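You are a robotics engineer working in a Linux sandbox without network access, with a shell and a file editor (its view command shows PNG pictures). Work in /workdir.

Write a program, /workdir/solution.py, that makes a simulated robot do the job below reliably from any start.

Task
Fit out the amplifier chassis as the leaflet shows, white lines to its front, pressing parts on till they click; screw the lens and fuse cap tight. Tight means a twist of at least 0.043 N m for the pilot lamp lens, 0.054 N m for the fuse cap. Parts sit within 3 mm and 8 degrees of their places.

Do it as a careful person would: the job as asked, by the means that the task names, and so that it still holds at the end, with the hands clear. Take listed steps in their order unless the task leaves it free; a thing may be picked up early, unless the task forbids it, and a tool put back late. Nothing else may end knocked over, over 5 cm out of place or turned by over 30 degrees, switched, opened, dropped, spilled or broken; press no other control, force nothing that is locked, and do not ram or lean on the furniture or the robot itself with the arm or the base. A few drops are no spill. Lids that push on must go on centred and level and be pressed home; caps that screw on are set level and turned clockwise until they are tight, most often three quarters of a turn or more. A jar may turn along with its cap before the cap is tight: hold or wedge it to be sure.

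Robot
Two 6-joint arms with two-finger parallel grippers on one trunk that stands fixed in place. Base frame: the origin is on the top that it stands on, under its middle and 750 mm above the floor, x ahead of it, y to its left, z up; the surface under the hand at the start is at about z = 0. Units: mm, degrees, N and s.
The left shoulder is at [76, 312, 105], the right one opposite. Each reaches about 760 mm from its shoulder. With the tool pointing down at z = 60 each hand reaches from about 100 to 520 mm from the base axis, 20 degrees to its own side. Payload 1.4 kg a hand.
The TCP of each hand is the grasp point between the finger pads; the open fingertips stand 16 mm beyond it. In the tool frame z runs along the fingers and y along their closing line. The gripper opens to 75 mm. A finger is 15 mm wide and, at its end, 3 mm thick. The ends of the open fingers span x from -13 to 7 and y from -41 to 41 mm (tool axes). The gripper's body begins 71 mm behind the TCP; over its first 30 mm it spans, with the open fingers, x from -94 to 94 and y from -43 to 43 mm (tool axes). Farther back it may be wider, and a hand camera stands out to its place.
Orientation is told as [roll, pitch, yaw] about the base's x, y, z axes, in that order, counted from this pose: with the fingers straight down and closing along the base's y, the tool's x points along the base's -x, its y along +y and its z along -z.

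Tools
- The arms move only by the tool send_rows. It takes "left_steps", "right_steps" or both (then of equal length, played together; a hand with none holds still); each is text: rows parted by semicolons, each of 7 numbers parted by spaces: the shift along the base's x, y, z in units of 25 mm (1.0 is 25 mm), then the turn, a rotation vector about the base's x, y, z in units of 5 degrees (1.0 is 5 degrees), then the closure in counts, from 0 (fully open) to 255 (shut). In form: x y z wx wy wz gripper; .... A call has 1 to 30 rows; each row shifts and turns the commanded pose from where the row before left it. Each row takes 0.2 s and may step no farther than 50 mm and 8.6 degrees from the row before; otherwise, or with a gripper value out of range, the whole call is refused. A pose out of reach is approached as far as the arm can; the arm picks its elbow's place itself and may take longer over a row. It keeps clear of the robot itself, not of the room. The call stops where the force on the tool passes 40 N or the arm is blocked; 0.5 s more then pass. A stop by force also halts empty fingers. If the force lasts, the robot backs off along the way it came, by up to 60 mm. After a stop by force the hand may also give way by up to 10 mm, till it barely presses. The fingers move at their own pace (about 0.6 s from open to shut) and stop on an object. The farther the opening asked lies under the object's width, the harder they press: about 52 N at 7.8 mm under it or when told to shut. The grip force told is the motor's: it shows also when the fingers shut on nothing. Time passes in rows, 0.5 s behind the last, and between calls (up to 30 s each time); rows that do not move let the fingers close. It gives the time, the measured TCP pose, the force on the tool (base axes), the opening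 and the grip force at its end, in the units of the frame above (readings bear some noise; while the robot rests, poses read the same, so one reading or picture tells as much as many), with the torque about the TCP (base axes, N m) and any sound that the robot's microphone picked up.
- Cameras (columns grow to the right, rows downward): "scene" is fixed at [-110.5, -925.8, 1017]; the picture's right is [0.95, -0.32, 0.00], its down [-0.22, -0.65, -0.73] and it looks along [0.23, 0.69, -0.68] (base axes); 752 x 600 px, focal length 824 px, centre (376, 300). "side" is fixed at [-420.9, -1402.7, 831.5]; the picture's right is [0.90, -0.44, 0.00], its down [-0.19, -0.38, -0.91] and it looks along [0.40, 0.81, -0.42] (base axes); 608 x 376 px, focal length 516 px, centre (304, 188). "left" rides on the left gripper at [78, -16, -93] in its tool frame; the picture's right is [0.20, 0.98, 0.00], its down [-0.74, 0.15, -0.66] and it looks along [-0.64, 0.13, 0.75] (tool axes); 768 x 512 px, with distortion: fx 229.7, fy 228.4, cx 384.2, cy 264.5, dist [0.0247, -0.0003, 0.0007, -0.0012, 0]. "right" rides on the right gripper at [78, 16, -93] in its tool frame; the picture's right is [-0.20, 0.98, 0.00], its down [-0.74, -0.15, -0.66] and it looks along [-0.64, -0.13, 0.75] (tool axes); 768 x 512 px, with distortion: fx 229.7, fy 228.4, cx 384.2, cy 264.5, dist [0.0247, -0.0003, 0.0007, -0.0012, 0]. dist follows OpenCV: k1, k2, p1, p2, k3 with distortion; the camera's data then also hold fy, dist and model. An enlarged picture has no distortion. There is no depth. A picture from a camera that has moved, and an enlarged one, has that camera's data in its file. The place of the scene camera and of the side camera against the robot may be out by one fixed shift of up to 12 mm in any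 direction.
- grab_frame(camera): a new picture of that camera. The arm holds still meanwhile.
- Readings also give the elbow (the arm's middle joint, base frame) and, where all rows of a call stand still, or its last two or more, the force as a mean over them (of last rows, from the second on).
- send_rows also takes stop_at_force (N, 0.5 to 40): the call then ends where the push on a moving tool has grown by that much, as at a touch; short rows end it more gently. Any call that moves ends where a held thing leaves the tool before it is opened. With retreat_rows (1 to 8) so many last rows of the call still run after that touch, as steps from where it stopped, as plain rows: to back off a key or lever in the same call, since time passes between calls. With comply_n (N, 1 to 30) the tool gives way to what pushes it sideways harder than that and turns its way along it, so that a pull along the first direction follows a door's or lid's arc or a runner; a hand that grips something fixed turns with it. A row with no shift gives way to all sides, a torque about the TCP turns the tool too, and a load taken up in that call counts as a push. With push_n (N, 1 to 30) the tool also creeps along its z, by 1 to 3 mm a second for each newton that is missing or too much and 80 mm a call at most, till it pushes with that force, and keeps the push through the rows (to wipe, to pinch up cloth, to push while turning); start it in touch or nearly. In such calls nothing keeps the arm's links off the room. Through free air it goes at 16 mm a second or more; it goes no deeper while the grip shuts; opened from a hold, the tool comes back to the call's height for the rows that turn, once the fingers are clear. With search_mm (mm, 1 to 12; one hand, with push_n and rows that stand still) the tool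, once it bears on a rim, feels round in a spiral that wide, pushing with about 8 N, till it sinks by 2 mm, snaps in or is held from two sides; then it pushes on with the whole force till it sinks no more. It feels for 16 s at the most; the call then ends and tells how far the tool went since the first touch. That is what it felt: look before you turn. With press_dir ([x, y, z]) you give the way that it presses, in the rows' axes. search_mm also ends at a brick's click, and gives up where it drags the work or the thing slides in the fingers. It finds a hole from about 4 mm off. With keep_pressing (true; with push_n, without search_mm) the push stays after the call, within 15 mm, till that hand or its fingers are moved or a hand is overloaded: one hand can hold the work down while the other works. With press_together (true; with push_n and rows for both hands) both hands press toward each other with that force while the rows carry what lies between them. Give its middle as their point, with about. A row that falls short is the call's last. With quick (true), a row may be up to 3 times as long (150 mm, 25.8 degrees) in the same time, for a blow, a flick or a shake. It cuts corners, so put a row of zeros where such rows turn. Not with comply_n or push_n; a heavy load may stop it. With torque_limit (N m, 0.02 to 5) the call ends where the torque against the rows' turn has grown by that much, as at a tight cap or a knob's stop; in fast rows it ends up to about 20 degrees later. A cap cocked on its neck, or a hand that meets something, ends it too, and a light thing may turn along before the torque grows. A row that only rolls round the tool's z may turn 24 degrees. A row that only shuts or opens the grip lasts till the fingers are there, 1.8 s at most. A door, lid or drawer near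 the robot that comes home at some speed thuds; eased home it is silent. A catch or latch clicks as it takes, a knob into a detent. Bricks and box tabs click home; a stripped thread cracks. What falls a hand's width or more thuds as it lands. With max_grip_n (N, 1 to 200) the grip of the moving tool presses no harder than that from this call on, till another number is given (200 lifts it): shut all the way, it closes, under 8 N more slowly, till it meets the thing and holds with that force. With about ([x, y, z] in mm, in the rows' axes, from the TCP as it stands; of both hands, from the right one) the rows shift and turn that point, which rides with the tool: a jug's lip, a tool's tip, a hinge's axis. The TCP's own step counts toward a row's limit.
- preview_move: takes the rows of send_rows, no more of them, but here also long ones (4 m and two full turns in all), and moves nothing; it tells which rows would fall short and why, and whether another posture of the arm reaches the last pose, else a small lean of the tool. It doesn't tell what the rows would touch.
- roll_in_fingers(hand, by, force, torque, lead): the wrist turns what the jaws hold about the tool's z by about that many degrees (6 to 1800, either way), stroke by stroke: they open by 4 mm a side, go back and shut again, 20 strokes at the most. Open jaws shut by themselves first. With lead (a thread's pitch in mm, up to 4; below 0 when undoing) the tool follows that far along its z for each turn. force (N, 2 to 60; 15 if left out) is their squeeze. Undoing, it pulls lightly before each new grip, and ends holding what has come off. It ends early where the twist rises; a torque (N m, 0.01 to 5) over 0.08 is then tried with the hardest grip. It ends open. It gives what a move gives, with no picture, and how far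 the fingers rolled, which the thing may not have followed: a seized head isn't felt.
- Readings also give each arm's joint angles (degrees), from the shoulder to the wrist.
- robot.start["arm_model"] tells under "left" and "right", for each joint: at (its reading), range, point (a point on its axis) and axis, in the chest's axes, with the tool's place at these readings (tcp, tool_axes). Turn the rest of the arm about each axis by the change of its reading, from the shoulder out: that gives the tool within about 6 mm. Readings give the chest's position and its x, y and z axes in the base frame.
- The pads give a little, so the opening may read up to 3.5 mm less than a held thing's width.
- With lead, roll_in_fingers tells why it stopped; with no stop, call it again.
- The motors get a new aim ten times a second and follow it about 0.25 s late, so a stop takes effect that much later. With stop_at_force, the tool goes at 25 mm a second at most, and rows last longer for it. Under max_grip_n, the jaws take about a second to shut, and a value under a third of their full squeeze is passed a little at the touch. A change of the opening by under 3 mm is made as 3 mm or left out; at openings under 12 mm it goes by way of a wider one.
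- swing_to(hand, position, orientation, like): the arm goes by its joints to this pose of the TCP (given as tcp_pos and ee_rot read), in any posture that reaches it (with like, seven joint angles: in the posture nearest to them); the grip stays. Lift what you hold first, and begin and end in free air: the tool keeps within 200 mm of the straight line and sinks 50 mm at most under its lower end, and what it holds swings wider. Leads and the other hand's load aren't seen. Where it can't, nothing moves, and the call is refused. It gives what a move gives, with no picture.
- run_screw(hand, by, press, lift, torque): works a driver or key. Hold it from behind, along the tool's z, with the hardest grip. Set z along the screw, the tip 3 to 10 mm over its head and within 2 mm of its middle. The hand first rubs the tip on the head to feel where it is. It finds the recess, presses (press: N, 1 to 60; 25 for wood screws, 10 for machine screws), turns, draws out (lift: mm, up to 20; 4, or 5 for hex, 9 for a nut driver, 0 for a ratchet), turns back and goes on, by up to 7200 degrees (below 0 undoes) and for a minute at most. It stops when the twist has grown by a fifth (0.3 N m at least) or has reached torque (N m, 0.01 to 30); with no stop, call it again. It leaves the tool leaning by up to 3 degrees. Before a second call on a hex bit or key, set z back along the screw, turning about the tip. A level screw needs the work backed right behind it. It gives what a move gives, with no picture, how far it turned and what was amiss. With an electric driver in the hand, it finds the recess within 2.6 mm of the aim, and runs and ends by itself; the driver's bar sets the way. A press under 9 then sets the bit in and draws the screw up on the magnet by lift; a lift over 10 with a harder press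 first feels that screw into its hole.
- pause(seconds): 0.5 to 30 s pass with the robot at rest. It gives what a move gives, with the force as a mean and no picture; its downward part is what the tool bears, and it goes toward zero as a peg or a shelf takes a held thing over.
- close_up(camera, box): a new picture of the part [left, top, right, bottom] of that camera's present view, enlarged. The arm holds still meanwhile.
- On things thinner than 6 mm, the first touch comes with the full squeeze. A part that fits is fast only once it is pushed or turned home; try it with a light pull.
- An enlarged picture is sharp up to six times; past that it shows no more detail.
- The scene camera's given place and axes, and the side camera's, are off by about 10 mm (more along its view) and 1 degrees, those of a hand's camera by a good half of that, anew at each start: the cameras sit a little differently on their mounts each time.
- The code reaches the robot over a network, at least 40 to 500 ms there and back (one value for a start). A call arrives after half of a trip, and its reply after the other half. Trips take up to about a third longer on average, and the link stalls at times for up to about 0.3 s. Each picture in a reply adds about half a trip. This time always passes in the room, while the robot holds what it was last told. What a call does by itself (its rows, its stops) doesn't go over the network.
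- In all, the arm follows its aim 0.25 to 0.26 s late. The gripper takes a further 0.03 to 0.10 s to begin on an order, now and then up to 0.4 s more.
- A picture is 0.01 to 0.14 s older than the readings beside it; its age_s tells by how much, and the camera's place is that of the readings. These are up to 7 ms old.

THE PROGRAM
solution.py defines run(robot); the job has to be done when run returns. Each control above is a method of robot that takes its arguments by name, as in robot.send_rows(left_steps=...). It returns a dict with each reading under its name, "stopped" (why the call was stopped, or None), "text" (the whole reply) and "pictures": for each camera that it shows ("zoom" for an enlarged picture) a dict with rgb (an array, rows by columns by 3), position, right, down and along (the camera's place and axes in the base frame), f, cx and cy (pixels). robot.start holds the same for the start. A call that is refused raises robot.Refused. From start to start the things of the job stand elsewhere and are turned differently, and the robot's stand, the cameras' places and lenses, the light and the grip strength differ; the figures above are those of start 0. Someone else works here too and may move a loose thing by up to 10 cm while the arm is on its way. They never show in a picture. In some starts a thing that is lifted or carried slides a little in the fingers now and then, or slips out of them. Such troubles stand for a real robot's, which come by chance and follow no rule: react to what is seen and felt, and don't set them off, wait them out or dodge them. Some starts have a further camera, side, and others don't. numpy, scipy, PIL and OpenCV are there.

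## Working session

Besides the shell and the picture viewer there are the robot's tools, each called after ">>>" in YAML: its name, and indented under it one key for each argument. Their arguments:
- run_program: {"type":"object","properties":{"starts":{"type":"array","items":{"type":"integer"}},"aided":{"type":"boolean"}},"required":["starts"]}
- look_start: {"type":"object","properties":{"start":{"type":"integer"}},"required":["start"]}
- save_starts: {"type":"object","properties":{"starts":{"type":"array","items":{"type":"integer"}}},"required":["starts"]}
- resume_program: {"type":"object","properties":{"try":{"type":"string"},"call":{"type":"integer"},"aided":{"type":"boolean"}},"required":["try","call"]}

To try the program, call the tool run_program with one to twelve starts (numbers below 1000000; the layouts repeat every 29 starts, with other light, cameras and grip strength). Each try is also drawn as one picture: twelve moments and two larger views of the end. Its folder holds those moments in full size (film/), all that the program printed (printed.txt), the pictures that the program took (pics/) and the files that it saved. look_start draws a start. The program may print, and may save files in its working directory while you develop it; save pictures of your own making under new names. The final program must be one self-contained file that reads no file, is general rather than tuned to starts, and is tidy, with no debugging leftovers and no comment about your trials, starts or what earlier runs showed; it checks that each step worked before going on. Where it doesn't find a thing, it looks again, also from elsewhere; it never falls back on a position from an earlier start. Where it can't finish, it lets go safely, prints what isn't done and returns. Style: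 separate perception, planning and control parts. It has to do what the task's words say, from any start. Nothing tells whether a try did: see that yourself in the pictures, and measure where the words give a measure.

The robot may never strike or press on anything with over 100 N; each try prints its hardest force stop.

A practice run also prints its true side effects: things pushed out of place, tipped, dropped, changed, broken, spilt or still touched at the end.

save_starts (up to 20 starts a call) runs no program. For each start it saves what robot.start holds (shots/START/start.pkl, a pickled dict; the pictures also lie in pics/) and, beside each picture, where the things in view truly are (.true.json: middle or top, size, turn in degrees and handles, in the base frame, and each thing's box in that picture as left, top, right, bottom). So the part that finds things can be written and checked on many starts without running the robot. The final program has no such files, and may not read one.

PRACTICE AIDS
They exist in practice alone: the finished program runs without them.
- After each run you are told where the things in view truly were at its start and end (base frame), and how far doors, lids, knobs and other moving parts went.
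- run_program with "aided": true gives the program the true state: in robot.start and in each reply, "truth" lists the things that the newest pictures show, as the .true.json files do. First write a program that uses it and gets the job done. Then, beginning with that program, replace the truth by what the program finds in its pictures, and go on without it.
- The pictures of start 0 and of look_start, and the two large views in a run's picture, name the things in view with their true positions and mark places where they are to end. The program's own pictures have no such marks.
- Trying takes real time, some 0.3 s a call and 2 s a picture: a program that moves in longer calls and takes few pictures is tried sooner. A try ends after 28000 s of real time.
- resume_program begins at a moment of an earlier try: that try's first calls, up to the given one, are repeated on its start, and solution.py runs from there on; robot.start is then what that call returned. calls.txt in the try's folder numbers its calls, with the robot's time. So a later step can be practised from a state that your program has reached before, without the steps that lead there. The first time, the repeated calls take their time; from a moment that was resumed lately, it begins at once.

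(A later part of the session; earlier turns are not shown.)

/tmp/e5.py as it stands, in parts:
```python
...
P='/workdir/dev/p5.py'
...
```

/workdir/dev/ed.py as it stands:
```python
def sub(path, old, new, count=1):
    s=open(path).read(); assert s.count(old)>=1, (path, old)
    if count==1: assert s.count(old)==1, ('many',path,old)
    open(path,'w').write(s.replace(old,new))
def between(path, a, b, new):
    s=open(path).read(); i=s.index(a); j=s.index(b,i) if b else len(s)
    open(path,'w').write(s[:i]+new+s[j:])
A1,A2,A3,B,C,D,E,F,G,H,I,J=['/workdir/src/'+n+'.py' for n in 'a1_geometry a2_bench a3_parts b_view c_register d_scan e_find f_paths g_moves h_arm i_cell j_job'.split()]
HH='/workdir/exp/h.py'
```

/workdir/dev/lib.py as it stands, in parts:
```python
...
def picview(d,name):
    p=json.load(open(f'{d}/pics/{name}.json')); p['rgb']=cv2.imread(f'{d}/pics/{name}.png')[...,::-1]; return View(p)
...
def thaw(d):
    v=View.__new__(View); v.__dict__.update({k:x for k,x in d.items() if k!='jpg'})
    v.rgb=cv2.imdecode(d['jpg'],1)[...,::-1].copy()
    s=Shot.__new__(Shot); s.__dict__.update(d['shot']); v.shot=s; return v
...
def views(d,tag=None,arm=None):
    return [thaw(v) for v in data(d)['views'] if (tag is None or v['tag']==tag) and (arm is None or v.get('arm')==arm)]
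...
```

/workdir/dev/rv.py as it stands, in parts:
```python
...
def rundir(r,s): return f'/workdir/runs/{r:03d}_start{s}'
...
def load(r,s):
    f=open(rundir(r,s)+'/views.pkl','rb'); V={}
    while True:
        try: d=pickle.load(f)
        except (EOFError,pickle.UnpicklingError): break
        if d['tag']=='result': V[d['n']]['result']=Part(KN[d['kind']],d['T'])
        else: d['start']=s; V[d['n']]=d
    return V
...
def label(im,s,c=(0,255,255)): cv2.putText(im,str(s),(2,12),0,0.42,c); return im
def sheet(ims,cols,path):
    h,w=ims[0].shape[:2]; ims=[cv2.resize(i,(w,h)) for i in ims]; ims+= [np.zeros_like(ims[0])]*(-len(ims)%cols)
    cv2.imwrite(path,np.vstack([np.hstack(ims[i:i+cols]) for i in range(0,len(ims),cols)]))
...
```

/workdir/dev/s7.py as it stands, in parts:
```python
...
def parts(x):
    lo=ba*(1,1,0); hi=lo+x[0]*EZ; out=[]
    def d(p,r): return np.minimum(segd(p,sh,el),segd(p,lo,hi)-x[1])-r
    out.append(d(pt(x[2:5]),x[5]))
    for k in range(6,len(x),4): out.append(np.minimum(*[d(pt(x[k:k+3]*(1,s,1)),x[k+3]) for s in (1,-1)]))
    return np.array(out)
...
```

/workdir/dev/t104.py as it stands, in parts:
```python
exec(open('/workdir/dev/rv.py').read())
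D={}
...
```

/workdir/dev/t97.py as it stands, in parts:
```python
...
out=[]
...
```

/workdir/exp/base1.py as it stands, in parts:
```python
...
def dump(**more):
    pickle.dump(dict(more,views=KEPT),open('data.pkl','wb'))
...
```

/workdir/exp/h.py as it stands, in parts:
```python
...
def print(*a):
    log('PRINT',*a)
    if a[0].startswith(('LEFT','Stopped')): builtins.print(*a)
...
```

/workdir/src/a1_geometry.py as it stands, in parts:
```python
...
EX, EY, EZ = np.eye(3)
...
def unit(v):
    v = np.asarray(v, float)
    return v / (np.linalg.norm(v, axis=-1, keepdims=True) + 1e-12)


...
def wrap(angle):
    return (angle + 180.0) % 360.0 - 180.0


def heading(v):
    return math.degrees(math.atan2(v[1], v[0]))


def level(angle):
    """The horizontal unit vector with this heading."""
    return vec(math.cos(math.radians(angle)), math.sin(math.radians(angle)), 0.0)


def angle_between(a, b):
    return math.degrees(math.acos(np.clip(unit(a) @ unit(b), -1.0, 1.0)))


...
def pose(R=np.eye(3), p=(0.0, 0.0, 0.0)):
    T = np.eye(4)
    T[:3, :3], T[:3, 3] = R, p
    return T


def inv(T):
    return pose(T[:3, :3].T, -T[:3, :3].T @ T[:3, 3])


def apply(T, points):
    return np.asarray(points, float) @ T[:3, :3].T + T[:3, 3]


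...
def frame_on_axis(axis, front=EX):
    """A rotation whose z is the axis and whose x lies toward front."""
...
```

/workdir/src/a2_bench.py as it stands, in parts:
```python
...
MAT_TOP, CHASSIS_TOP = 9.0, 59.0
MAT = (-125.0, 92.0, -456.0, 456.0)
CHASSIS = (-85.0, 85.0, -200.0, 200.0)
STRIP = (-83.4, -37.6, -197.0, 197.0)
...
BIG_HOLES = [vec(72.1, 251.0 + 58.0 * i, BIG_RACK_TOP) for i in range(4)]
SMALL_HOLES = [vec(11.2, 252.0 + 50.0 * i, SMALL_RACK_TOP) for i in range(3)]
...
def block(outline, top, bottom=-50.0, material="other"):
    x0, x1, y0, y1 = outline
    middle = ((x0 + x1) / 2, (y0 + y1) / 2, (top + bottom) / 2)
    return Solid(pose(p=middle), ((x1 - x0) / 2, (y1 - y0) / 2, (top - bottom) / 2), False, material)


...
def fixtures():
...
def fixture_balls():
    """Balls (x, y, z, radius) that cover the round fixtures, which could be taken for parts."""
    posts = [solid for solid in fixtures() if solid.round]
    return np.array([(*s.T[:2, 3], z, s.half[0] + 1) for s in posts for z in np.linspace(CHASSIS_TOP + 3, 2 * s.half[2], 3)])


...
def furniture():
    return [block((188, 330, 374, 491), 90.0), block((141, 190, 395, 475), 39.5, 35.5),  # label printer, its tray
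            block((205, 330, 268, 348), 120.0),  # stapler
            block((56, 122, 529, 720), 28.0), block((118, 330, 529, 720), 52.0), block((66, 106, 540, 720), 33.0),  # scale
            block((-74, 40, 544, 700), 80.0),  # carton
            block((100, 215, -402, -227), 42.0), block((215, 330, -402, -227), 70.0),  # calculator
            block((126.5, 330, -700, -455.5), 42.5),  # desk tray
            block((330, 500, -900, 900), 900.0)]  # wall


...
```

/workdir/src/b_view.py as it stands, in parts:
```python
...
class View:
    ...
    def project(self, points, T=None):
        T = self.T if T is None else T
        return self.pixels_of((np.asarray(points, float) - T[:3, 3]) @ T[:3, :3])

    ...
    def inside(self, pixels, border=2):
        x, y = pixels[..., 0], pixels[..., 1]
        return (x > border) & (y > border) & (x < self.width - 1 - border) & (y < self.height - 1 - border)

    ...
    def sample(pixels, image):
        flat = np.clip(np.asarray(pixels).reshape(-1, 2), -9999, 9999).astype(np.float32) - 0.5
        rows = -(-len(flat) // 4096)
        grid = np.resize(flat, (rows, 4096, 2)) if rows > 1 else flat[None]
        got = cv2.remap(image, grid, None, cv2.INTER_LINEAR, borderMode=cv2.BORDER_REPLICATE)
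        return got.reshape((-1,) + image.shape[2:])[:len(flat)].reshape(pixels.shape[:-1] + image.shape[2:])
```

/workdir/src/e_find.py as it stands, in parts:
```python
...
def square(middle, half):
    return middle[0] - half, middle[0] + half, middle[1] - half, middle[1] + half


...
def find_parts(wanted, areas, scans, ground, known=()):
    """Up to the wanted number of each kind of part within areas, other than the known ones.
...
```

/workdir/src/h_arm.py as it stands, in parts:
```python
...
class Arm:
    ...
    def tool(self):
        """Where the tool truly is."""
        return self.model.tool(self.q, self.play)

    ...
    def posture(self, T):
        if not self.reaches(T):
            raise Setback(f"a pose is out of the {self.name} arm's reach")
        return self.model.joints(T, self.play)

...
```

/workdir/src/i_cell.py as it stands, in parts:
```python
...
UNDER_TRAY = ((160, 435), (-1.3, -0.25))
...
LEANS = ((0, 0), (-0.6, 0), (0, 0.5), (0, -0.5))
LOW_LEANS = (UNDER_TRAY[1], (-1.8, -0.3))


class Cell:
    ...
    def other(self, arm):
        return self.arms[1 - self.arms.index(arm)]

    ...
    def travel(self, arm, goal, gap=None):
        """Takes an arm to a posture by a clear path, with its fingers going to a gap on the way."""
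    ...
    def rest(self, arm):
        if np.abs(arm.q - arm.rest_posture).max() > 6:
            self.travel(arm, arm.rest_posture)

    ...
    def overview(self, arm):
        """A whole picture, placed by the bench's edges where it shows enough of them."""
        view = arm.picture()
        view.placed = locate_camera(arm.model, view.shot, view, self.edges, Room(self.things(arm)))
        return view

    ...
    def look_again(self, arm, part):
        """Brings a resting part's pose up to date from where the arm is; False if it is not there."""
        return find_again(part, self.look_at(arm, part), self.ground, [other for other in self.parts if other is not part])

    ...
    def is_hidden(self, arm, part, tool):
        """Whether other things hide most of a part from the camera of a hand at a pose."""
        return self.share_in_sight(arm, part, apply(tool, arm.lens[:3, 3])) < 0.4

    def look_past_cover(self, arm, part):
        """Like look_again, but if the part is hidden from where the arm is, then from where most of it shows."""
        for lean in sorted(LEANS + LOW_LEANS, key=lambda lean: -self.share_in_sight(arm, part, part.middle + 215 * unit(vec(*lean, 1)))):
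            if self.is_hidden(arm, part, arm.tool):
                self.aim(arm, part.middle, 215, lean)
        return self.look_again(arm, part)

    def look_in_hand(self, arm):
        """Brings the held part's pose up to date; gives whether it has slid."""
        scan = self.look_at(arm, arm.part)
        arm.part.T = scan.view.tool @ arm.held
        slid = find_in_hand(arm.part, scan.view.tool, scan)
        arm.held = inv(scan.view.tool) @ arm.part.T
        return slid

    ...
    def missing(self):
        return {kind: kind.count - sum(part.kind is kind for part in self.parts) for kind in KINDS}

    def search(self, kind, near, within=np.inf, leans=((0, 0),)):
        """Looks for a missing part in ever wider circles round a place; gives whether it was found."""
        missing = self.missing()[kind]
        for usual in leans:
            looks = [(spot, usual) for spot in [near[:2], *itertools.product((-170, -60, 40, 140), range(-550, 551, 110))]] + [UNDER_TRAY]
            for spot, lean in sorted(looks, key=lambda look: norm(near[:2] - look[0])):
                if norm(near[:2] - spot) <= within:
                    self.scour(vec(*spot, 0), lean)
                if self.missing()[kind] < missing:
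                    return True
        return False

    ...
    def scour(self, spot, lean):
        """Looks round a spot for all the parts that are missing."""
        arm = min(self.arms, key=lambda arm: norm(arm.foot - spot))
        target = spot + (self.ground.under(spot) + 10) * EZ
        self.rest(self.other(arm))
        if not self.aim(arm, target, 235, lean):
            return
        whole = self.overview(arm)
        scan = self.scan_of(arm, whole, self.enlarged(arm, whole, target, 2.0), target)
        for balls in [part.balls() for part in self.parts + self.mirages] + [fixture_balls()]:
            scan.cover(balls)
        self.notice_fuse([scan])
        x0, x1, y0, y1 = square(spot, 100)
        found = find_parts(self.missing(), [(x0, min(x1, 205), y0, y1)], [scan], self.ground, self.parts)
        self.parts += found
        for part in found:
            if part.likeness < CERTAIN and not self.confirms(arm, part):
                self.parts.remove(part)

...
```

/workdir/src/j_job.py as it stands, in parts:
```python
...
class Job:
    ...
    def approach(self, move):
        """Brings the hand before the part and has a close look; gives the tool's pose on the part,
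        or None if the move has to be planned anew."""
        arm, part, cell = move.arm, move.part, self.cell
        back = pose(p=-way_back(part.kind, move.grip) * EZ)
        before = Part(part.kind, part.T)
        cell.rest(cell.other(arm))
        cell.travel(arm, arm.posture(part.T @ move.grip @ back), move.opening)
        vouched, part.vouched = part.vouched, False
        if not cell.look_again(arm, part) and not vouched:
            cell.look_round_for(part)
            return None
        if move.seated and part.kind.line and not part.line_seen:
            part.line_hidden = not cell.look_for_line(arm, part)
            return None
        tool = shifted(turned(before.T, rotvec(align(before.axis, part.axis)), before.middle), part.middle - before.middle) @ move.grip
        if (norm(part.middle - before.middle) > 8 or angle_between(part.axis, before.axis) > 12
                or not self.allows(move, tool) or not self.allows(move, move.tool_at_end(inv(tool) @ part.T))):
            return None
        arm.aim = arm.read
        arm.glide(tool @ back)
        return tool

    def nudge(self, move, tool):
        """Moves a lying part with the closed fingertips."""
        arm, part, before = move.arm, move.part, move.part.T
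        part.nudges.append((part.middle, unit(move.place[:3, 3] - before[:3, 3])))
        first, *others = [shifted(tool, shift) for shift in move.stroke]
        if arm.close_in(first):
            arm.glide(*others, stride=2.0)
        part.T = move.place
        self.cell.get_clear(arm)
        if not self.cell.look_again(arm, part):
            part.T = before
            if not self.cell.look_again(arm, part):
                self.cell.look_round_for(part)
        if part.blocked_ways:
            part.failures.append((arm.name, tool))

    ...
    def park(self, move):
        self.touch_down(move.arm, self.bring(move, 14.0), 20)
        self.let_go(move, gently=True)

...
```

View /workdir/v/pl.png

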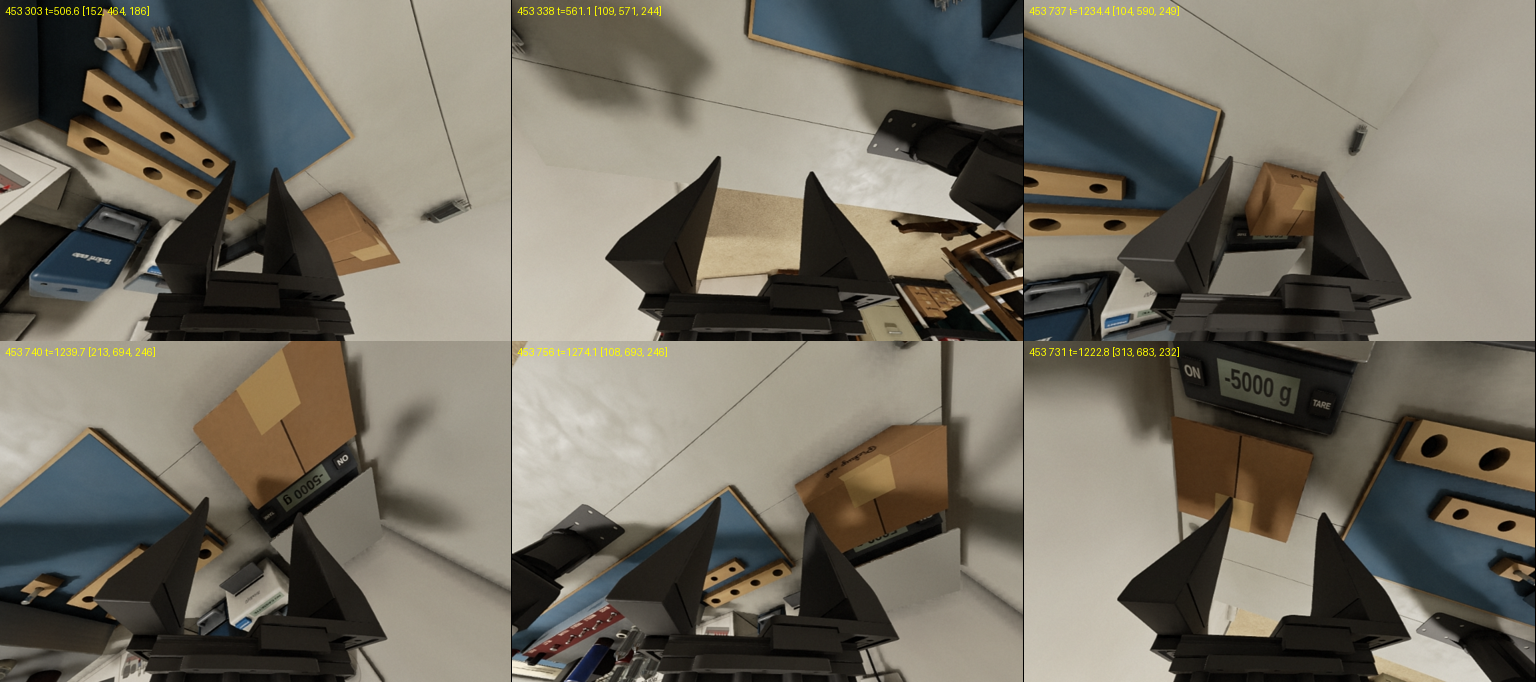

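View /workdir/start0/pics/000_side.png

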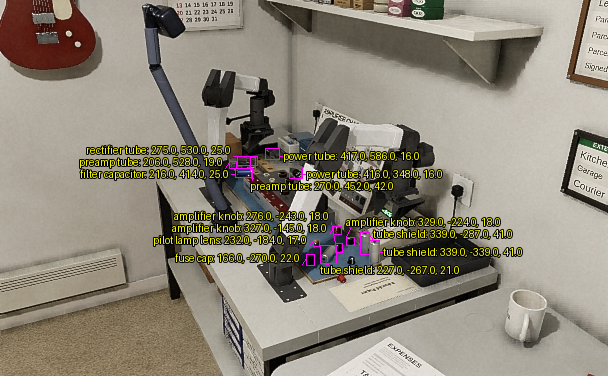

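```bash
cd /workdir
cat > dev/t111.py <<'E'
exec(open('/workdir/dev/rv.py').read())
r,s=int(sys.argv[1]),int(sys.argv[2]); V=load(r,s); d0=rundir(r,s)
zs=sorted(glob.glob(d0+'/pics/*_zoom.json'),key=lambda f:int(os.path.basename(f).split('_')[0]))
# match by camera position
Z=[(f,json.load(open(f))) for f in zs]
x0,x1,y0,y1,sc=-420,340,-900,900,0.85
best=np.zeros((int((x1-x0)*sc),int((y1-y0)*sc))); out=np.zeros(best.shape+(3,),np.uint8)
X,Y=np.meshgrid(np.linspace(x1,x0,best.shape[0]),np.linspace(y1,y0,best.shape[1]),indexing='ij'); P=np.stack([X,Y,0*X],-1)
zi=0; n=0
for k,d in V.items():
    if not d.get('placed') or k>int(sys.argv[3]): continue
    im=cv2.imdecode(d['jpg'],1); small=cv2.resize(im,(24,16),interpolation=cv2.INTER_AREA).astype(float)
    for j in range(zi,min(zi+40,len(Z))):
        o=cv2.imread(Z[j][0][:-5]+'.png')
        if o.shape==im.shape and np.abs(cv2.resize(o,(24,16),interpolation=cv2.INTER_AREA)-small).mean()<1: break
    else: continue
    zi=j; num=int(os.path.basename(Z[j][0]).split('_')[0]); w=glob.glob(f'{d0}/pics/{num-1:03d}_[lr]*t.png')
    if not w: continue
    whole=picview(d0,os.path.basename(w[0])[:-4]); z=picview(d0,os.path.basename(Z[j][0])[:-5]); whole.T=d['T']@inv(z.T)@whole.T
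    c=apply(inv(whole.T),P.reshape(-1,3)).reshape(P.shape); px=whole.project(P); ok=whole.inside(px,3)&(c[...,2]>30)&(px[...,1]<215)
    q=ok*unit(whole.eye-P)[...,2]; m=q>best; out[m]=whole.sample(px,whole.rgb)[m][:,::-1]; best[m]=q[m]; n+=1
for x in range(-400,340,100): r_=int((x1-x)*sc); out[r_,::4]=(0,255,255); cv2.putText(out,str(x),(0,r_-2),0,0.4,(0,255,255))
for y in range(-800,900,100): c_=int((y1-y)*sc); out[::4,c_]=(0,255,255); cv2.putText(out,str(y),(c_+1,out.shape[0]-3),0,0.4,(0,255,255))
cv2.imwrite('/workdir/v/mosaic.png',out); print(n)
E
timeout 550 python dev/t111.py 40 516 260
```

```text
189
```

View /workdir/v/mosaic.png

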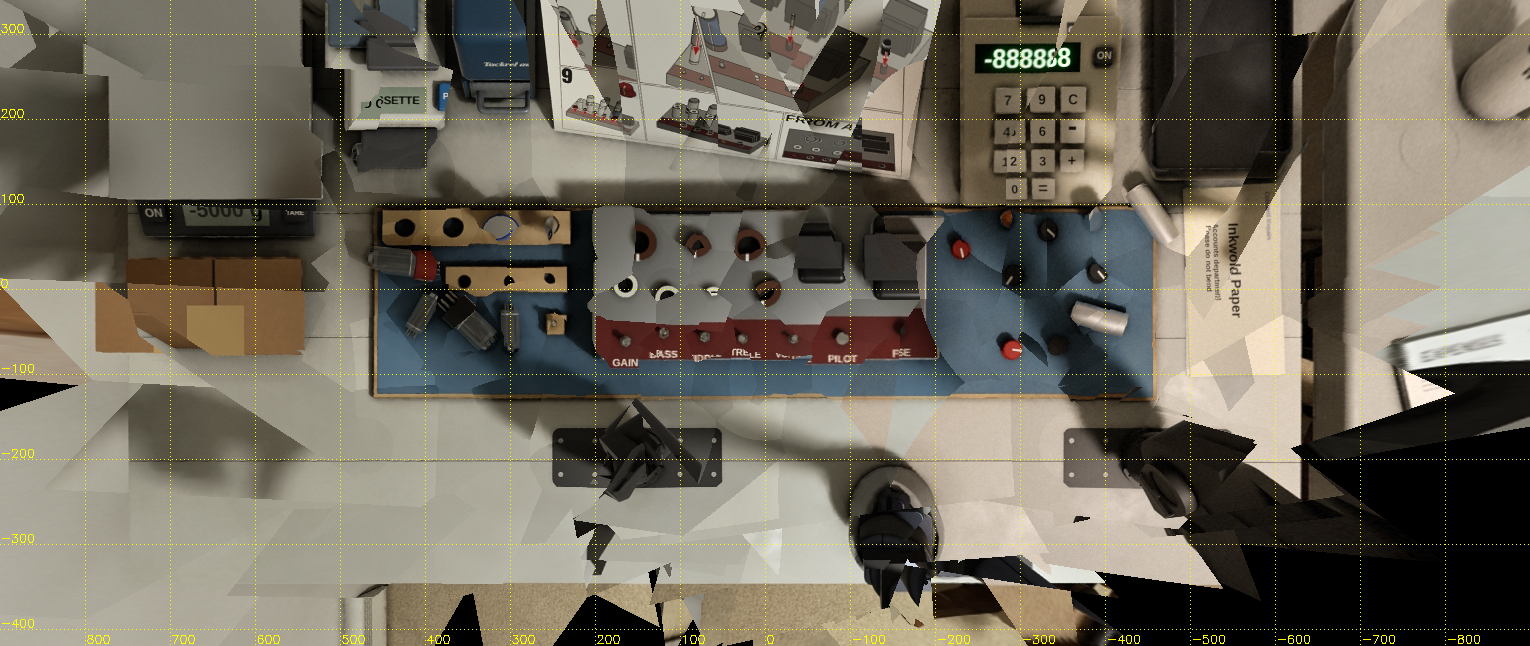

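```bash
cd /workdir; cat > dev/t112.py <<'E'
import glob,re,collections
import numpy as np
rows=[]
for f in sorted(glob.glob('/workdir/runs/0[34][0-9]_start*/log.txt'))+sorted(glob.glob('/workdir/runs/029_start*/log.txt')):
    L=open(f).read().split('\n'); kind=None
    for i,l in enumerate(L):
        m=re.search(r'SEAT .*?(power tube|rectifier|capacitor|preamp tube|shield|fuse cap|pilot lamp lens|black knob|red knob|fuse) cpu',l)
        if m: kind=m.group(1)
        m=re.search(r'TAKE (\w+) park.*lean(\d+) .*tool(\d+)>(\d+) to \[ *(\S+) +(\S+) +(\S+) *\] t0$',l)
        if not m: continue
        rel=None
        for j in range(i+1,min(i+40,len(L))):
            if 'TAKE' in L[j]: break
            if 'release' in L[j]: rel=j
        if rel is None: continue
        ag=next((x for x in L[rel:rel+30] if 'again' in x),None)
        if ag is None: continue
        t=re.search(r'\] t([\d.]+)',ag); mv=re.search(r'moved ([\d.]+)',ag); rt=re.search(r'\] t([\d.]+)',L[rel])
        ok='True' in ag and float(t.group(1))<30
        rows.append((f.split('/')[3],kind,float(m.group(5)),float(m.group(6)),float(m.group(7)),int(m.group(2)),ok,float(mv.group(1)),float(rt.group(1)) if rt else -1,rel+1))
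c=collections.Counter((r[1],r[6]) for r in rows); print(sorted(c.items(),key=str))
for r in rows:
    if not r[6] or r[7]>8: print(r)
P=np.array([r[2:5] for r in rows if r[1]=='preamp tube'])
print(collections.Counter(map(tuple,P.round().astype(int).tolist())).most_common(25))
print(np.percentile([r[8] for r in rows if r[1]=='preamp tube'],[50,90,99,100]))
E
python dev/t112.py
```

```text
[(('black knob', True), 91), (('capacitor', True), 33), (('fuse cap', True), 7), (('pilot lamp lens', True), 19), (('power tube', False), 3), (('power tube', True), 68), (('preamp tube', True), 140), (('rectifier', True), 48), (('red knob', False), 3), (('red knob', True), 66), (('shield', False), 9), (('shield', True), 169)]
('030_start213', 'red knob', -50.0, -245.0, 9.0, 0, False, 4.8, 0.2, 523)
('031_start245', 'red knob', -20.0, -170.0, 59.0, 66, False, 0.0, 0.8, 620)
('031_start250', 'shield', -20.0, -125.0, 59.0, 78, False, 0.0, 90.0, 743)
('031_start250', 'shield', -20.0, -125.0, 59.0, 66, False, 2.3, 74.4, 784)
('031_start250', 'shield', -35.0, -260.0, 9.0, 57, False, 0.0, 76.5, 799)
('031_start250', 'shield', -20.0, -125.0, 59.0, 66, False, 8.8, 80.6, 830)
('031_start251', 'shield', -50.0, -260.0, 9.0, 50, False, 1.0, 0.3, 738)
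('033_start279', 'shield', -35.0, -260.0, 9.0, 57, False, 4.0, 0.5, 303)
('033_start299', 'shield', -20.0, -80.0, 59.0, 57, False, 2.1, 0.5, 337)
('033_start308', 'shield', -35.0, -260.0, 9.0, 57, False, 3.1, 0.4, 271)
('034_start351', 'preamp tube', -50.0, 340.0, 9.0, 40, True, 8.6, 1.4, 212)
('034_start366', 'shield', -35.0, -260.0, 9.0, 57, False, 4.8, 1.2, 270)
('040_start516', 'power tube', -50.0, -245.0, 9.0, 25, False, 0.0, 34.6, 253)
('040_start545', 'power tube', -80.0, -260.0, 9.0, 25, False, 0.0, 40.0, 430)
('040_start545', 'power tube', -20.0, -245.0, 9.0, 12, False, 0.0, 5.1, 495)
('029_start183', 'preamp tube', -50.0, 385.0, 9.0, 50, True, 10.4, 1.1, 179)
('029_start187', 'red knob', -20.0, -170.0, 59.0, 64, False, 59.6, 1.2, 618)
[((-50, 340, 9), 16), ((70, 175, 59), 15), ((-50, 370, 9), 14), ((-35, 415, 9), 8), ((-80, 340, 9), 8), ((-20, 415, 9), 8), ((-110, 370, 9), 7), ((-65, 400, 9), 7), ((-80, 310, 9), 7), ((-80, 355, 9), 5), ((-80, 325, 9), 5), ((-50, 385, 9), 4), ((-50, 310, 9), 4), ((-20, 430, 9), 4), ((-20, -110, 59), 3), ((-35, 430, 9), 3), ((-50, 400, 9), 3), ((-65, 430, 9), 3), ((-110, 340, 9), 2), ((-50, 415, 9), 2), ((-80, 430, 9), 2), ((-80, 370, 9), 1), ((-110, 415, 9), 1), ((-65, 415, 9), 1), ((-20, -95, 59), 1)]
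[0.4   0.9   1.322 1.9  ]
```

```bash
cd /workdir; cat > /tmp/e2.py <<'E'
exec(open('/workdir/dev/ed.py').read())
sub(A2,'''MAT = (-125.0, 92.0, -456.0, 456.0)
''','''DESK = (-345.0, 330.0, -630.0, 750.0)
MAT = (-125.0, 92.0, -456.0, 456.0)
''')
sub(A2,'''    """Balls (x, y, z, radius) that cover the round fixtures, which could be taken for parts."""
    posts = [solid for solid in fixtures() if solid.round]
    return np.array([(*s.T[:2, 3], z, s.half[0] + 1) for s in posts for z in np.linspace(CHASSIS_TOP + 3, 2 * s.half[2], 3)])
''','''    """Balls (x, y, z, radius) that cover the round fixtures and the racks' holes, which could be taken for parts."""
    posts = [solid for solid in fixtures() if solid.round]
    holes = [(*hole, 13.0) for hole in BIG_HOLES] + [(*hole, 9.0) for hole in SMALL_HOLES]
    return np.array(holes + [(*s.T[:2, 3], z, s.half[0] + 1) for s in posts for z in np.linspace(CHASSIS_TOP + 3, 2 * s.half[2], 3)])
''')
sub(A2,'''            block((330, 500, -900, 900), 900.0)]  # wall
''','''            block((DESK[1], 500, -900, 900), 900.0), block((-900, 500, DESK[3], 900), 900.0)]  # walls
''')
sub(I,'''LOW_LEANS = (UNDER_TRAY[1], (-1.8, -0.3))
''','''LOW_LEANS = (UNDER_TRAY[1], (-1.8, -0.3))
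SEARCH_SPOTS = list(itertools.product((-280, -170, -60, 40, 140), range(-550, 661, 110)))
''')
sub(I,"[near[:2], *itertools.product((-170, -60, 40, 140), range(-550, 551, 110))]","[near[:2], *SEARCH_SPOTS]")
sub(I,'''        x0, x1, y0, y1 = square(spot, 100)
        found = find_parts(self.missing(), [(x0, min(x1, 205), y0, y1)], [scan], self.ground, self.parts)
''','''        area = np.clip(square(spot, 100), np.repeat(DESK[::2], 2), (205, 205, DESK[3], DESK[3]))
        found = find_parts(self.missing(), [area], [scan], self.ground, self.parts)
''')
sub(J,'''        cell.rest(cell.other(arm))
        cell.travel(arm, arm.posture(part.T @ move.grip @ back), move.opening)
        vouched, part.vouched = part.vouched, False
        if not cell.look_again(arm, part) and not vouched:
''','''        vouched, part.vouched = part.vouched, False
        cell.rest(cell.other(arm))
        if not cell.come_before(arm, part, part.T @ move.grip @ back, move.opening) and not vouched:
''')
sub(J,'''        if not self.cell.look_again(arm, part):
            part.T = before
''','''        if not self.cell.look_past_cover(arm, part):
            part.T = before
''')
sub(I,'''    def look_in_hand(self, arm):''','''    def come_before(self, arm, part, tool, gap):
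        """Brings the hand to a pose before a resting part, and the part's pose up to date; False if it is not there."""
        if not self.is_hidden(arm, part, tool):
            self.travel(arm, arm.posture(tool), gap)
            return self.look_again(arm, part)
        if not self.look_past_cover(arm, part):
            return False
        self.travel(arm, arm.posture(tool), gap)
        self.overview(arm)
        return True

    def look_in_hand(self, arm):''')
E
python /tmp/e2.py; sed -n '/def approach/,/def take(/p' src/j_job.py; sed -n '/^def bench_edges/,/^def /p' src/c_register.py | head -70
```

```text
    def approach(self, move):
        """Brings the hand before the part and has a close look; gives the tool's pose on the part,
        or None if the move has to be planned anew."""
        arm, part, cell = move.arm, move.part, self.cell
        back = pose(p=-way_back(part.kind, move.grip) * EZ)
        before = Part(part.kind, part.T)
        vouched, part.vouched = part.vouched, False
        cell.rest(cell.other(arm))
        if not cell.come_before(arm, part, part.T @ move.grip @ back, move.opening) and not vouched:
            cell.look_round_for(part)
            return None
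        if move.seated and part.kind.line and not part.line_seen:
            part.line_hidden = not cell.look_for_line(arm, part)
            return None
        tool = shifted(turned(before.T, rotvec(align(before.axis, part.axis)), before.middle), part.middle - before.middle) @ move.grip
        if (norm(part.middle - before.middle) > 8 or angle_between(part.axis, before.axis) > 12
                or not self.allows(move, tool) or not self.allows(move, move.tool_at_end(inv(tool) @ part.T))):
            return None
        arm.aim = arm.read
        arm.glide(tool @ back)
        return tool

    def nudge(self, move, tool):
        """Moves a lying part with the closed fingertips."""
        arm, part, before = move.arm, move.part, move.part.T
        part.nudges.append((part.middle, unit(move.place[:3, 3] - before[:3, 3])))
        first, *others = [shifted(tool, shift) for shift in move.stroke]
        if arm.close_in(first):
            arm.glide(*others, stride=2.0)
        part.T = move.place
        self.cell.get_clear(arm)
        if not self.cell.look_past_cover(arm, part):
            part.T = before
            if not self.cell.look_again(arm, part):
                self.cell.look_round_for(part)
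        if part.blocked_ways:
            part.failures.append((arm.name, tool))

    def take(self, move, tool):
def bench_edges():
    wood = vec(1, 0.7, 0.3)
    parts = [Edges.rectangle(STRIP, CHASSIS_TOP + 0.4, vec(-0.6, 1, 1), 7),
             Edges.rectangle(MAT, MAT_TOP, vec(1, 0.3, -0.8), 9),
             Edges.rectangle(BIG_RACK, BIG_RACK_TOP + 0.3, -wood, 8),
             Edges.rectangle(SMALL_RACK, SMALL_RACK_TOP + 0.3, -wood, 7),
             Edges.rectangle(FUSE_STAND[[0, 0, 1, 1]] + (-12, 12, -12, 12), FUSE_STAND[2] + 0.3, -wood, 6),
             Edges.circle(FUSE_HOLDER + 0.3 * EZ, 3.6, BRIGHTER, 10),
             Edges.circle(FUSE_HOLDER + 0.3 * EZ, 6.7, vec(1, 0.1, 0.1), 12)]
    ends = Edges.rectangle(CHASSIS, CHASSIS_TOP + 0.4, -BRIGHTER, 8)
    parts.append(ends[np.abs(ends.tangents[:, 0]) > 0.5])
    for p in OCTAL_SOCKETS:
        parts += [Edges.circle(p + 0.3 * EZ, 10.2, vec(1, 0.6, 0.5)), Edges.circle(p + 0.3 * EZ, 16.3, vec(0, 1, 1))]
    for p in NOVAL_SOCKETS:
        parts += [Edges.circle(p + 0.3 * EZ, 6.5, BRIGHTER, 16), Edges.circle(p + 0.3 * EZ, 10.6, -BRIGHTER, 16)]
    parts += [Edges.circle(p + 0.3 * EZ, 11.0, BRIGHTER, 16) for p in BIG_HOLES]
    parts += [Edges.circle(p + 0.3 * EZ, 7.3, BRIGHTER, 14) for p in SMALL_HOLES]
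    return Edges.joined(parts)


def nudged(T, change):
```

```bash
cd /workdir; cat > /tmp/e3.py <<'E'
exec(open('/workdir/dev/ed.py').read())
between(I,'        if not self.is_hidden(arm, part, tool):','    def look_in_hand','''        hidden = self.is_hidden(arm, part, tool)
        there = hidden and self.look_past_cover(arm, part)
        self.travel(arm, arm.posture(tool), gap)
        if hidden:
            self.overview(arm)
        return there if hidden else self.look_again(arm, part)

''')
E
python /tmp/e3.py; for s in 430 431; do echo == $s; awk '/SEAT capacitor/{p=1} p' runs/040_start$s/log.txt | grep -v -E "glide|settle" | cut -c1-190 | head -48; done
```

```text
== 430
 153   229 SEAT capacitor socket capacitor cpu 55 mem 323 real 472
 153   229  TAKE left park c41.2 [-38.4 349. 25.1] t90 lean90 h38 gap32 tool5>0 to [-140.8 521.8 16. ] t90
 154   237    travel off 6.7/0.5 7s [36.6 1.8 114.8 68.3 -5.9 -7.4] [36.3 1.9 116.1 67.4 -5.8 -7.8]
 156   237   again #26 cam0.1 True moved 2.2 like 1.16 capacitor [-36.7 347.5 25.3] t90.0 l137? | err [0.3 0.5 0.3] t90
 160   242   grip moved [0.2 0.4 -0.8] foot[-13.6 372. 25.3] t90.0 F[0. 0.8 1.3] Mz0.01 gap30.9 g57 aim[0.6 0.2 0.6]
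 161   244   taken foot[-12.9 373.5 45.7] t89.6 F[0.7 0.3 -1.7] Mz0.00 gap30.9 g57 aim[1.7 2.8 4.8]
 164   248   inhand #27 unplaced cam0.0  by [-0.2 -0. 0.2] like 0.95 capacitor [-168.2 505.1 32. ] t89.5 l120? | err [-0.2 0.1 1. ] t90
 167   252   touch_down None
 169   254   release foot[-141.4 521.6 17.4] t89.9 F[0.2 0. -0.7] Mz0.03 gap30.9 g57 aim[0.5 0.2 -0.7] moved [0.2 0.5 -0.6]
 170   256  TAKE left park c21.7 [-170.5 504.7 17.4] t90 lean57 h43 gap32 tool33>57 to [-95. 430. 9.] t0
 173   262   again #28 cam0.2 True moved 1.8 like 1.25 capacitor [-169.3 503.6 16.7] t90.0 l120? | err [-0.3 -0.4 0.7] t90
 177   268   grip moved [0.8 -1. -0.8] foot[-140.1 520.5 16.7] t90.0 F[-0.1 0.8 0.1] Mz-0.01 gap30.9 g57 aim[-1.4 1. 0.8]
 178   270   taken foot[-132.6 517.4 39.4] t90.0 F[-1. -0.5 -1.1] Mz0.00 gap30.9 g57 aim[-1.7 1.7 3. ]
 181   278   inhand #29 unplaced cam0.0  by [-0.1 0.3 -1.3] like 0.58 capacitor [-95.9 432.7 55.3] t0.5 l-30? | err [0.1 0.7 0.3] t0 dl-117
 184   282   touch_down None
 186   284   release foot[-94.7 428.1 9.8] t0.5 F[-0.7 0.7 -0.4] Mz-0.01 gap30.9 g58 aim[-0.4 1.6 -0.7] moved [0.4 1.2 1. ]
 187   286  TAKE left SEAT c4.7 [-94.6 428.3 43.5] t0 lean12 h55 gap32 tool12>12 to [-5. -4. 61.] t0
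 190   291   again #30 cam0.6 True moved 1.2 like 1.02 capacitor [-95.1 427.4 42.9] t0.0 l30? | err [-0.1 0.4 -0.1] t0 dl-57
 193   294   again #31 cam0.3 True moved 0.4 like 1.00 capacitor [-94.9 427.2 43.2] t0.0 l102? | err [0.1 0.2 0.2] t0 dl15
 196   300   again #32 cam0.2 True moved 1.0 like 1.15 capacitor [-94.1 427.2 42.5] t0.0 l81? | err [ 0.9 0.2 -0.5] t0 dl-6
 199   303   again #33 cam0.6 True moved 0.8 like 0.98 capacitor [-94.8 427.6 42.5] t0.0 l81? | err [ 0.2 0.6 -0.5] t0 dl-6
 202   306   again #34 cam0.2 True moved 0.6 like 1.01 capacitor [-95.4 427.5 42.7] t0.0 l102? | err [-0.4 0.5 -0.3] t0 dl15
 205   312   again #35 cam0.3 True moved 0.9 like 1.06 capacitor [-94.7 427.1 42.8] t0.0 l48? | err [ 0.3 0.1 -0.2] t0 dl-39
 208   315   again #36 cam0.5 True moved 0.1 like 1.12 capacitor [-94.6 427.1 42.8] t0.0 l45? | err [ 0.4 0.1 -0.2] t0 dl-42
 211   319   again #37 cam0.3 True moved 0.9 like 0.99 capacitor [-94.8 427.7 42.3] t0.0 l47? | err [ 0.2 0.7 -0.7] t0 dl-40
 214   322   again #38 cam0.1 True moved 1.1 like 1.00 capacitor [-95.6 427.5 43. ] t0.0 l101? | err [-0.6 0.5 0. ] t0 dl14
 214   322   replan
 214   322  TAKE left park c18.8 [-95.6 427.5 43. ] t0 lean0 h27 gap32 tool0>0 to [-95. 430. 9.] t0
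 217   330   again #39 cam0.2 True moved 0.8 like 1.06 capacitor [-94.9 427.2 42.6] t0.0 l48? | err [ 0.1 0.2 -0.4] t0 dl-39
 222   336   grip moved [-0.2 -0.2 0.1] foot[-94.9 427.2 8.9] t0.0 F[-0.4 -0.4 0. ] Mz-0.01 gap30.7 g57 aim[0.9 0.8 1. ]
 223   338   taken foot[-96.9 425.1 31.3] t0.6 F[-0.4 -0.5 -0.9] Mz0.00 gap30.7 g57 aim[0.9 1.2 2.7]
 226   345   inhand #40 cam0.4  by [-0.6 -0.3 0.3] like 1.21 capacitor [-95.7 429.4 58.2] t1.8 l-140? | err [-0.7 0.4 0.2] t1 dl-52
 229   349   touch_down None
 231   351   release foot[-94.1 431.6 9.8] t0.3 F[-0.5 0.4 -1.1] Mz0.02 gap30.7 g57 aim[-0.9 -1.6 -0.7] moved [-0.2 0.1 -0. ]
 232   353  TAKE left SEAT c5.0 [-94.2 431.7 43.5] t0 lean12 h55 gap32 tool12>12 to [-5. -4. 61.] t0
 235   359   again #41 cam0.1 True moved 1.1 like 1.19 capacitor [-93.6 432.5 43. ] t0.0 l-79? | err [ 1.4 -0.5 0. ] t0 dl9
 238   363   again #42 cam0.2 True moved 1.6 like 0.95 capacitor [-94.9 432.9 42.3] t0.0 l-88 | err [ 0.1 -0.1 -0.7] t0 dl-0
 238   363   replan
 238   363  TAKE left SEAT c5.3 [-94.9 432.9 42.3] t0 lean12 h55 gap32 tool12>12 to [-5. -4. 61.] t0
 241   366   again #43 cam0.2 True moved 0.7 like 1.11 capacitor [-94.4 432.7 42.8] t0.0 l-87 | err [ 0.6 -0.3 -0.2] t0 dl1
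 247   373   grip moved [0.1 -0.1 -0.1] foot[-94.4 432.7 9.1] t0.0 F[-0.7 -1.1 0.3] Mz-0.01 gap31.1 g57 aim[0.3 0.5 0.5]
 248   374   taken foot[-94.5 430.7 30.9] t0.7 F[-1. 0.2 -1. ] Mz0.03 gap30.9 g58 aim[-0.3 1.5 3.1]
 252   385   inhand #44 cam0.6  by [0.2 0.7 0.6] like 0.98 capacitor [ -6.8 -2.1 115.1] t0.2 l-179 | err [ 0.2 -0.1 0.1] t0 dl3
 260   394   is_caught True
 260   394   slip_past True
 261   395   press 12 foot[-4.7 -4. 67.3] t0.2 F[-0.1 0.7 8.8] Mz0.03 gap30.9 g57 aim[-4.1 1.7 -16.4] 
 262   396   press 20 foot[-5. -4.4 65.5] t0.3 F[-1.1 1.2 18.8] Mz0.00 gap30.9 g57 aim[-6.5 4.7 -30.1] 
 263   398    > heard: snap
== 431
 267   432 SEAT capacitor socket capacitor cpu 89 mem 344 real 868
 267   432  TAKE left SEAT c4.6 [37.2 293.9 45.1] t7 lean12 h55 gap32 tool9>12 to [-5. -4. 61.] t0
 270   440   again #40 cam0.5 True moved 1.2 like 1.10 capacitor [ 36.6 294.7 44.3] t6.5 l-17 | err [-0.4 0.7 -0.7] t6 dl0
 274   446   grip moved [-0. 0.6 -0.4] foot[40.4 295. 10.8] t6.5 F[0.2 0.9 0.5] Mz0.01 gap30.6 g52 aim[0.4 -0.2 0.1]
 275   447   taken foot[34.2 295.1 31.8] t5.9 F[1.1 0.2 -1.3] Mz0.01 gap30.6 g53 aim[2.6 -0.5 3.8]
 279   456   inhand #41 cam0.4  by [-0.2 0.7 0.7] like 0.92 capacitor [ -3.5 -0.3 115.3] t1.8 l-178 | err [ 0.5 -0.3 0.3] t1 dl2
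 286   464   is_caught False
 287   471     rub 1.5 foot[-4.5 -3.6 69.6] t0.5 F[1.9 -0.9 4.6] Mz-0.02 gap30.9 g53 aim[-3.8 2.8 -7.1]
 290   474   is_caught True
 290   474   slip_past True
 291   476   press 12 foot[-5. -3.9 66.5] t0.4 F[0.4 0.1 8.2] Mz-0.01 gap30.9 g53 aim[-7.6 7.7 -15.9] 
 292   477   press 20 foot[-5.4 -3.8 64. ] t0.4 F[0. 0.2 15.4] Mz-0.05 gap30.9 g53 aim[-12.7 13.8 -29.6] 
 293   478    > heard: snap
 293   478   press 28 foot[-6.3 -2.7 58.7] t0.9 F[0.9 0.4 22.4] Mz0.01 gap30.9 g53 aim[-18.6 19.5 -38.5] CLICK
 295   481   release foot[-4.3 -4.1 61.7] t0.2 F[0. -0.3 -2.4] Mz0.00 gap30.9 g53 aim[-1.2 -0.2 -0.7] moved [-0.2 -0.1 0.1]
 298   483   inplace #42 cam0.5 True like 0.85 capacitor [-5. -4. 94.7] t0.0 l179 | err [ 0. 0. -0.3] t1 dl1
 299   488 creep [4.2 1. ] [12.8 3.1]
 299   488 PRINT LEFT [] cpu 92 mem 344 real 1039
```

```bash
cd /workdir
cat > dev/t113.py <<'E'
import glob,re,collections
import numpy as np
R=collections.defaultdict(list)
w=lambda a:(a+180)%360-180
for f in sorted(glob.glob('/workdir/runs/03[3-4]_start*/log.txt')+glob.glob('/workdir/runs/040_start43*/log.txt')+glob.glob('/workdir/runs/03[01]_start*/log.txt')):
    L=open(f).read().split('\n'); last=None; ag=None; rubs=0
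    for l in L:
        m=re.search(r'(inhand|inplace|again) #(\d+).* (power tub|rectifier|capacitor|black kno|red knob) \[.* l(-?\d+)(\??) \| err \[ *(\S+) +(\S+) +(\S+) *\] t(\d+) dl(-?\d+)',l)
        if ' rub ' in l: rubs+=1
        if not m: continue
        rec=(int(m.group(2)),int(m.group(4)),int(m.group(10)),float(m.group(6)),float(m.group(7)))
        if m.group(1)=='again': ag=rec
        if m.group(1)=='inhand': last=rec; rubs=0
        if m.group(1)=='inplace' and last:
            R[m.group(3)].append((f.split('/')[3],last[0],ag[2] if ag else 99,last[2],w(rec[1]-rec[2]-180),rec[2],rubs,np.hypot(*last[3:]))); last=None
for k,v in R.items():
    a=np.array([x[2:] for x in v],float); a=a[np.abs(a[:,0])<20]
    print(k,len(a),'again dl, inhand dl, final true, check dl, rubs, xy err: mean',a.mean(0).round(1),'sd',a.std(0).round(1),'max',np.abs(a).max(0))
    for x in v:
        if abs(x[4])>=4: print('    ',x)
E
python dev/t113.py
```

```text
power tub 99 again dl, inhand dl, final true, check dl, rubs, xy err: mean [ 0.   0.1 -0.2  0.2  0.3  0.9] sd [0.7 0.9 0.9 0.8 0.5 0.6] max [2.         2.         2.         2.         2.         2.54950976]
rectifier 49 again dl, inhand dl, final true, check dl, rubs, xy err: mean [ 0.  -0.   0.1  0.1  0.2  1. ] sd [0.9 0.7 0.8 0.8 0.4 0.6] max [3.         2.         2.         2.         1.         2.56124969]
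capacitor 49 again dl, inhand dl, final true, check dl, rubs, xy err: mean [ 0.1 -0.4  0.5 -1.1  0.5  0.7] sd [1.1 2.1 2.1 2.3 1.  0.3] max [ 3.        11.        11.        11.         4.         1.5132746]
     ('031_start238', 42, 1, -11, 11, -11, 3, np.float64(1.5132745950421556))
red knob 47 again dl, inhand dl, final true, check dl, rubs, xy err: mean [-0.2 -0.6  0.6 -0.2  0.4  0.6] sd [1.  1.2 1.3 1.  0.8 0.4] max [3.        4.        4.        2.        4.        1.5132746]
     ('030_start225', 105, 0, -3, 4, 0, 0, np.float64(0.223606797749979))
black kno 119 again dl, inhand dl, final true, check dl, rubs, xy err: mean [-0.   0.2 -0.2 -0.2  0.4  0.6] sd [0.9 1.4 1.4 0.8 0.7 0.4] max [2.        6.        6.        2.        4.        2.1023796]
     ('031_start232', 105, -2, 6, -6, 0, 1, np.float64(0.806225774829855))
     ('031_start260', 89, 1, -3, 4, 1, 1, np.float64(0.41231056256176607))
```

```bash
cd /workdir; cat > dev/t114.py <<'E'
exec(open('/workdir/dev/rv.py').read())
import re
S=[]
for f in sorted(glob.glob('/workdir/runs/03[0134]_start*/log.txt')+glob.glob('/workdir/runs/040_start43*/log.txt')):
    r,s=map(int,re.search(r'(\d+)_start(\d+)',f).groups()); want=[]
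    for l in open(f):
        m=re.search(r'(inhand|inplace|again) #(\d+).* (capacitor) \[.* l(-?\d+)(\??) \| err \[ *(\S+) +(\S+) +(\S+) *\] t(\d+) dl(-?\d+)',l)
        if m: want.append((m.group(1),int(m.group(2)),m.group(5)=='',int(m.group(10)),int(m.group(4))))
    if not want or not os.path.exists(rundir(r,s)+'/views.pkl'): continue
    V=load(r,s)
    for how,n,seen,dl,l in want:
        if n in V and 'result' in V[n]:
            d=dict(V[n]); d['resT']=d.pop('result').T; S.append(dict(run=r,start=s,how=how,n=n,seen=seen,dl=dl,true=l-dl,d=d))
pickle.dump(S,open('/workdir/dev/cap.pkl','wb')); print(len(S))
for x in S:
    if x['seen']:
        T=x['d']['resT']; e=x['d']['T'][:3,3]-apply(T,40*EZ); x['va']=wrap(x['true']-heading(e)); x['el']=90-angle_between(e,EZ)
for how in('again','inhand','inplace'):
    print(how,' '.join(f"{x['va']:.0f}/{x['el']:.0f}:{x['dl']}" for x in sorted([x for x in S if x['seen'] and x['how']==how],key=lambda x:x['va'])))
E
python dev/t114.py; ls runs | awk -F_ '{print $1}' | uniq -c | tail -12; du -sh runs; df -h . | tail -1
```

```text
207
again -136/51:0 -31/59:-1 -31/60:1 -30/61:-1 -29/50:0 -29/61:-1 -28/62:1 -28/61:-1 -27/62:1 -27/61:1 -26/49:1 -26/62:0 -26/48:-1 -26/62:-1 -25/51:-1 -25/51:0 -25/61:1 -24/54:-1 -24/62:-1 -24/60:-2 -24/50:-1 -23/51:-1 -23/58:-1 -23/50:-1 -23/50:-1 -22/63:-1 -21/49:-1 -21/48:0 -21/48:-1 -20/47:-1 -18/60:0 -16/50:0 -9/54:0 -9/60:-2 4/63:0 7/56:0 8/54:0 18/49:1 31/63:1 32/63:0 33/59:1 33/50:1 33/61:2 34/63:2 35/54:0 36/53:1 36/61:2 36/49:1 37/47:2 41/52:1 43/55:1 67/50:-2 71/61:1 80/63:-1 82/50:0 84/52:0 94/61:0 136/62:1 140/59:1 152/62:3 175/62:1
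inhand -78/75:-2 -71/73:-1 -29/53:1 -29/53:-1 -28/40:1 -28/53:0 -28/51:-1 -27/41:-1 -27/41:-1 -27/39:-1 -27/43:-2 -26/53:-1 -26/53:-2 -26/53:-2 -25/50:-1 -25/42:-1 -25/53:-1 -24/78:-3 -24/41:-2 -24/52:0 -23/52:-2 -23/54:-1 -23/54:-2 -23/56:-1 -22/53:-1 -22/41:0 -22/41:-3 -22/40:0 -21/39:0 -20/41:1 -20/-7:-1 -18/-6:0 -18/41:1 0/79:-2 19/39:1 27/43:2 29/53:-1 31/55:2 32/51:2 32/53:1 33/40:0 33/40:0 34/52:0 34/52:2 35/40:3 36/38:0 36/44:0 69/42:-3 70/52:-11 82/54:-2 83/42:-1 84/44:0 85/44:0 94/54:0 135/54:2 140/45:1 154/54:3
inplace -28/60:-1 -27/60:-2 -26/63:-2 -26/59:-2 -26/60:-2 -26/47:-2 -26/47:-3 -26/49:-1 -25/49:-2 -25/59:-3 -25/61:-2 -25/48:-2 -25/60:-3 -24/60:-2 -24/62:-4 -24/57:-3 -24/48:-2 -24/60:-3 -24/50:-3 -24/60:-4 -22/60:-4 -22/62:-2 -21/49:-3 -21/47:-1 -20/49:1 -19/48:0 -19/49:-1 -17/49:-1 -1/58:-2 -1/56:0 -0/60:-1 2/58:1 21/49:4 26/49:1 30/61:1 32/60:1 33/64:1 34/59:0 34/50:0 35/58:0 36/59:2 36/47:0 37/47:0 37/52:0 69/50:1 70/58:-11 84/51:0 132/62:2 153/60:3
     12 029
     12 030
     12 031
      5 032
     12 033
     12 034
     12 035
      1 036
      1 037
     12 038
     12 039
      9 040
21G	runs
/dev/vda        252G   23G   59G  28% /
```

```bash
cd /workdir; cat > dev/t115.py <<'E'
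exec(open('/workdir/dev/rv.py').read())
S=pickle.load(open('/workdir/dev/cap.pkl','rb')); ims=[]
for x in S[::2]:
    v=thaw(x['d']); T=x['d']['resT']; T=pose(frame_on_axis(T[:3,2],level(x['true'])),T[:3,3])
    a,b=np.meshgrid(np.linspace(-19,19,114),np.linspace(-19,19,114)); P=apply(T,np.stack([a,-b,67.4+0*a],-1).reshape(-1,3)).reshape(114,114,3)
    im=np.ascontiguousarray(v.sample(v.project(P),v.rgb)[...,::-1]).astype(np.uint8); im[57,::6]=(0,255,255); im[::6,57]=(0,255,255)
    ims.append(label(im,f"{x['start']}{x['how'][2]}{x['dl'] if x['seen'] else '?'}"))
sheet(ims,13,'/workdir/v/lids.png')
E
python dev/t115.py
```

```text
(no output)
```

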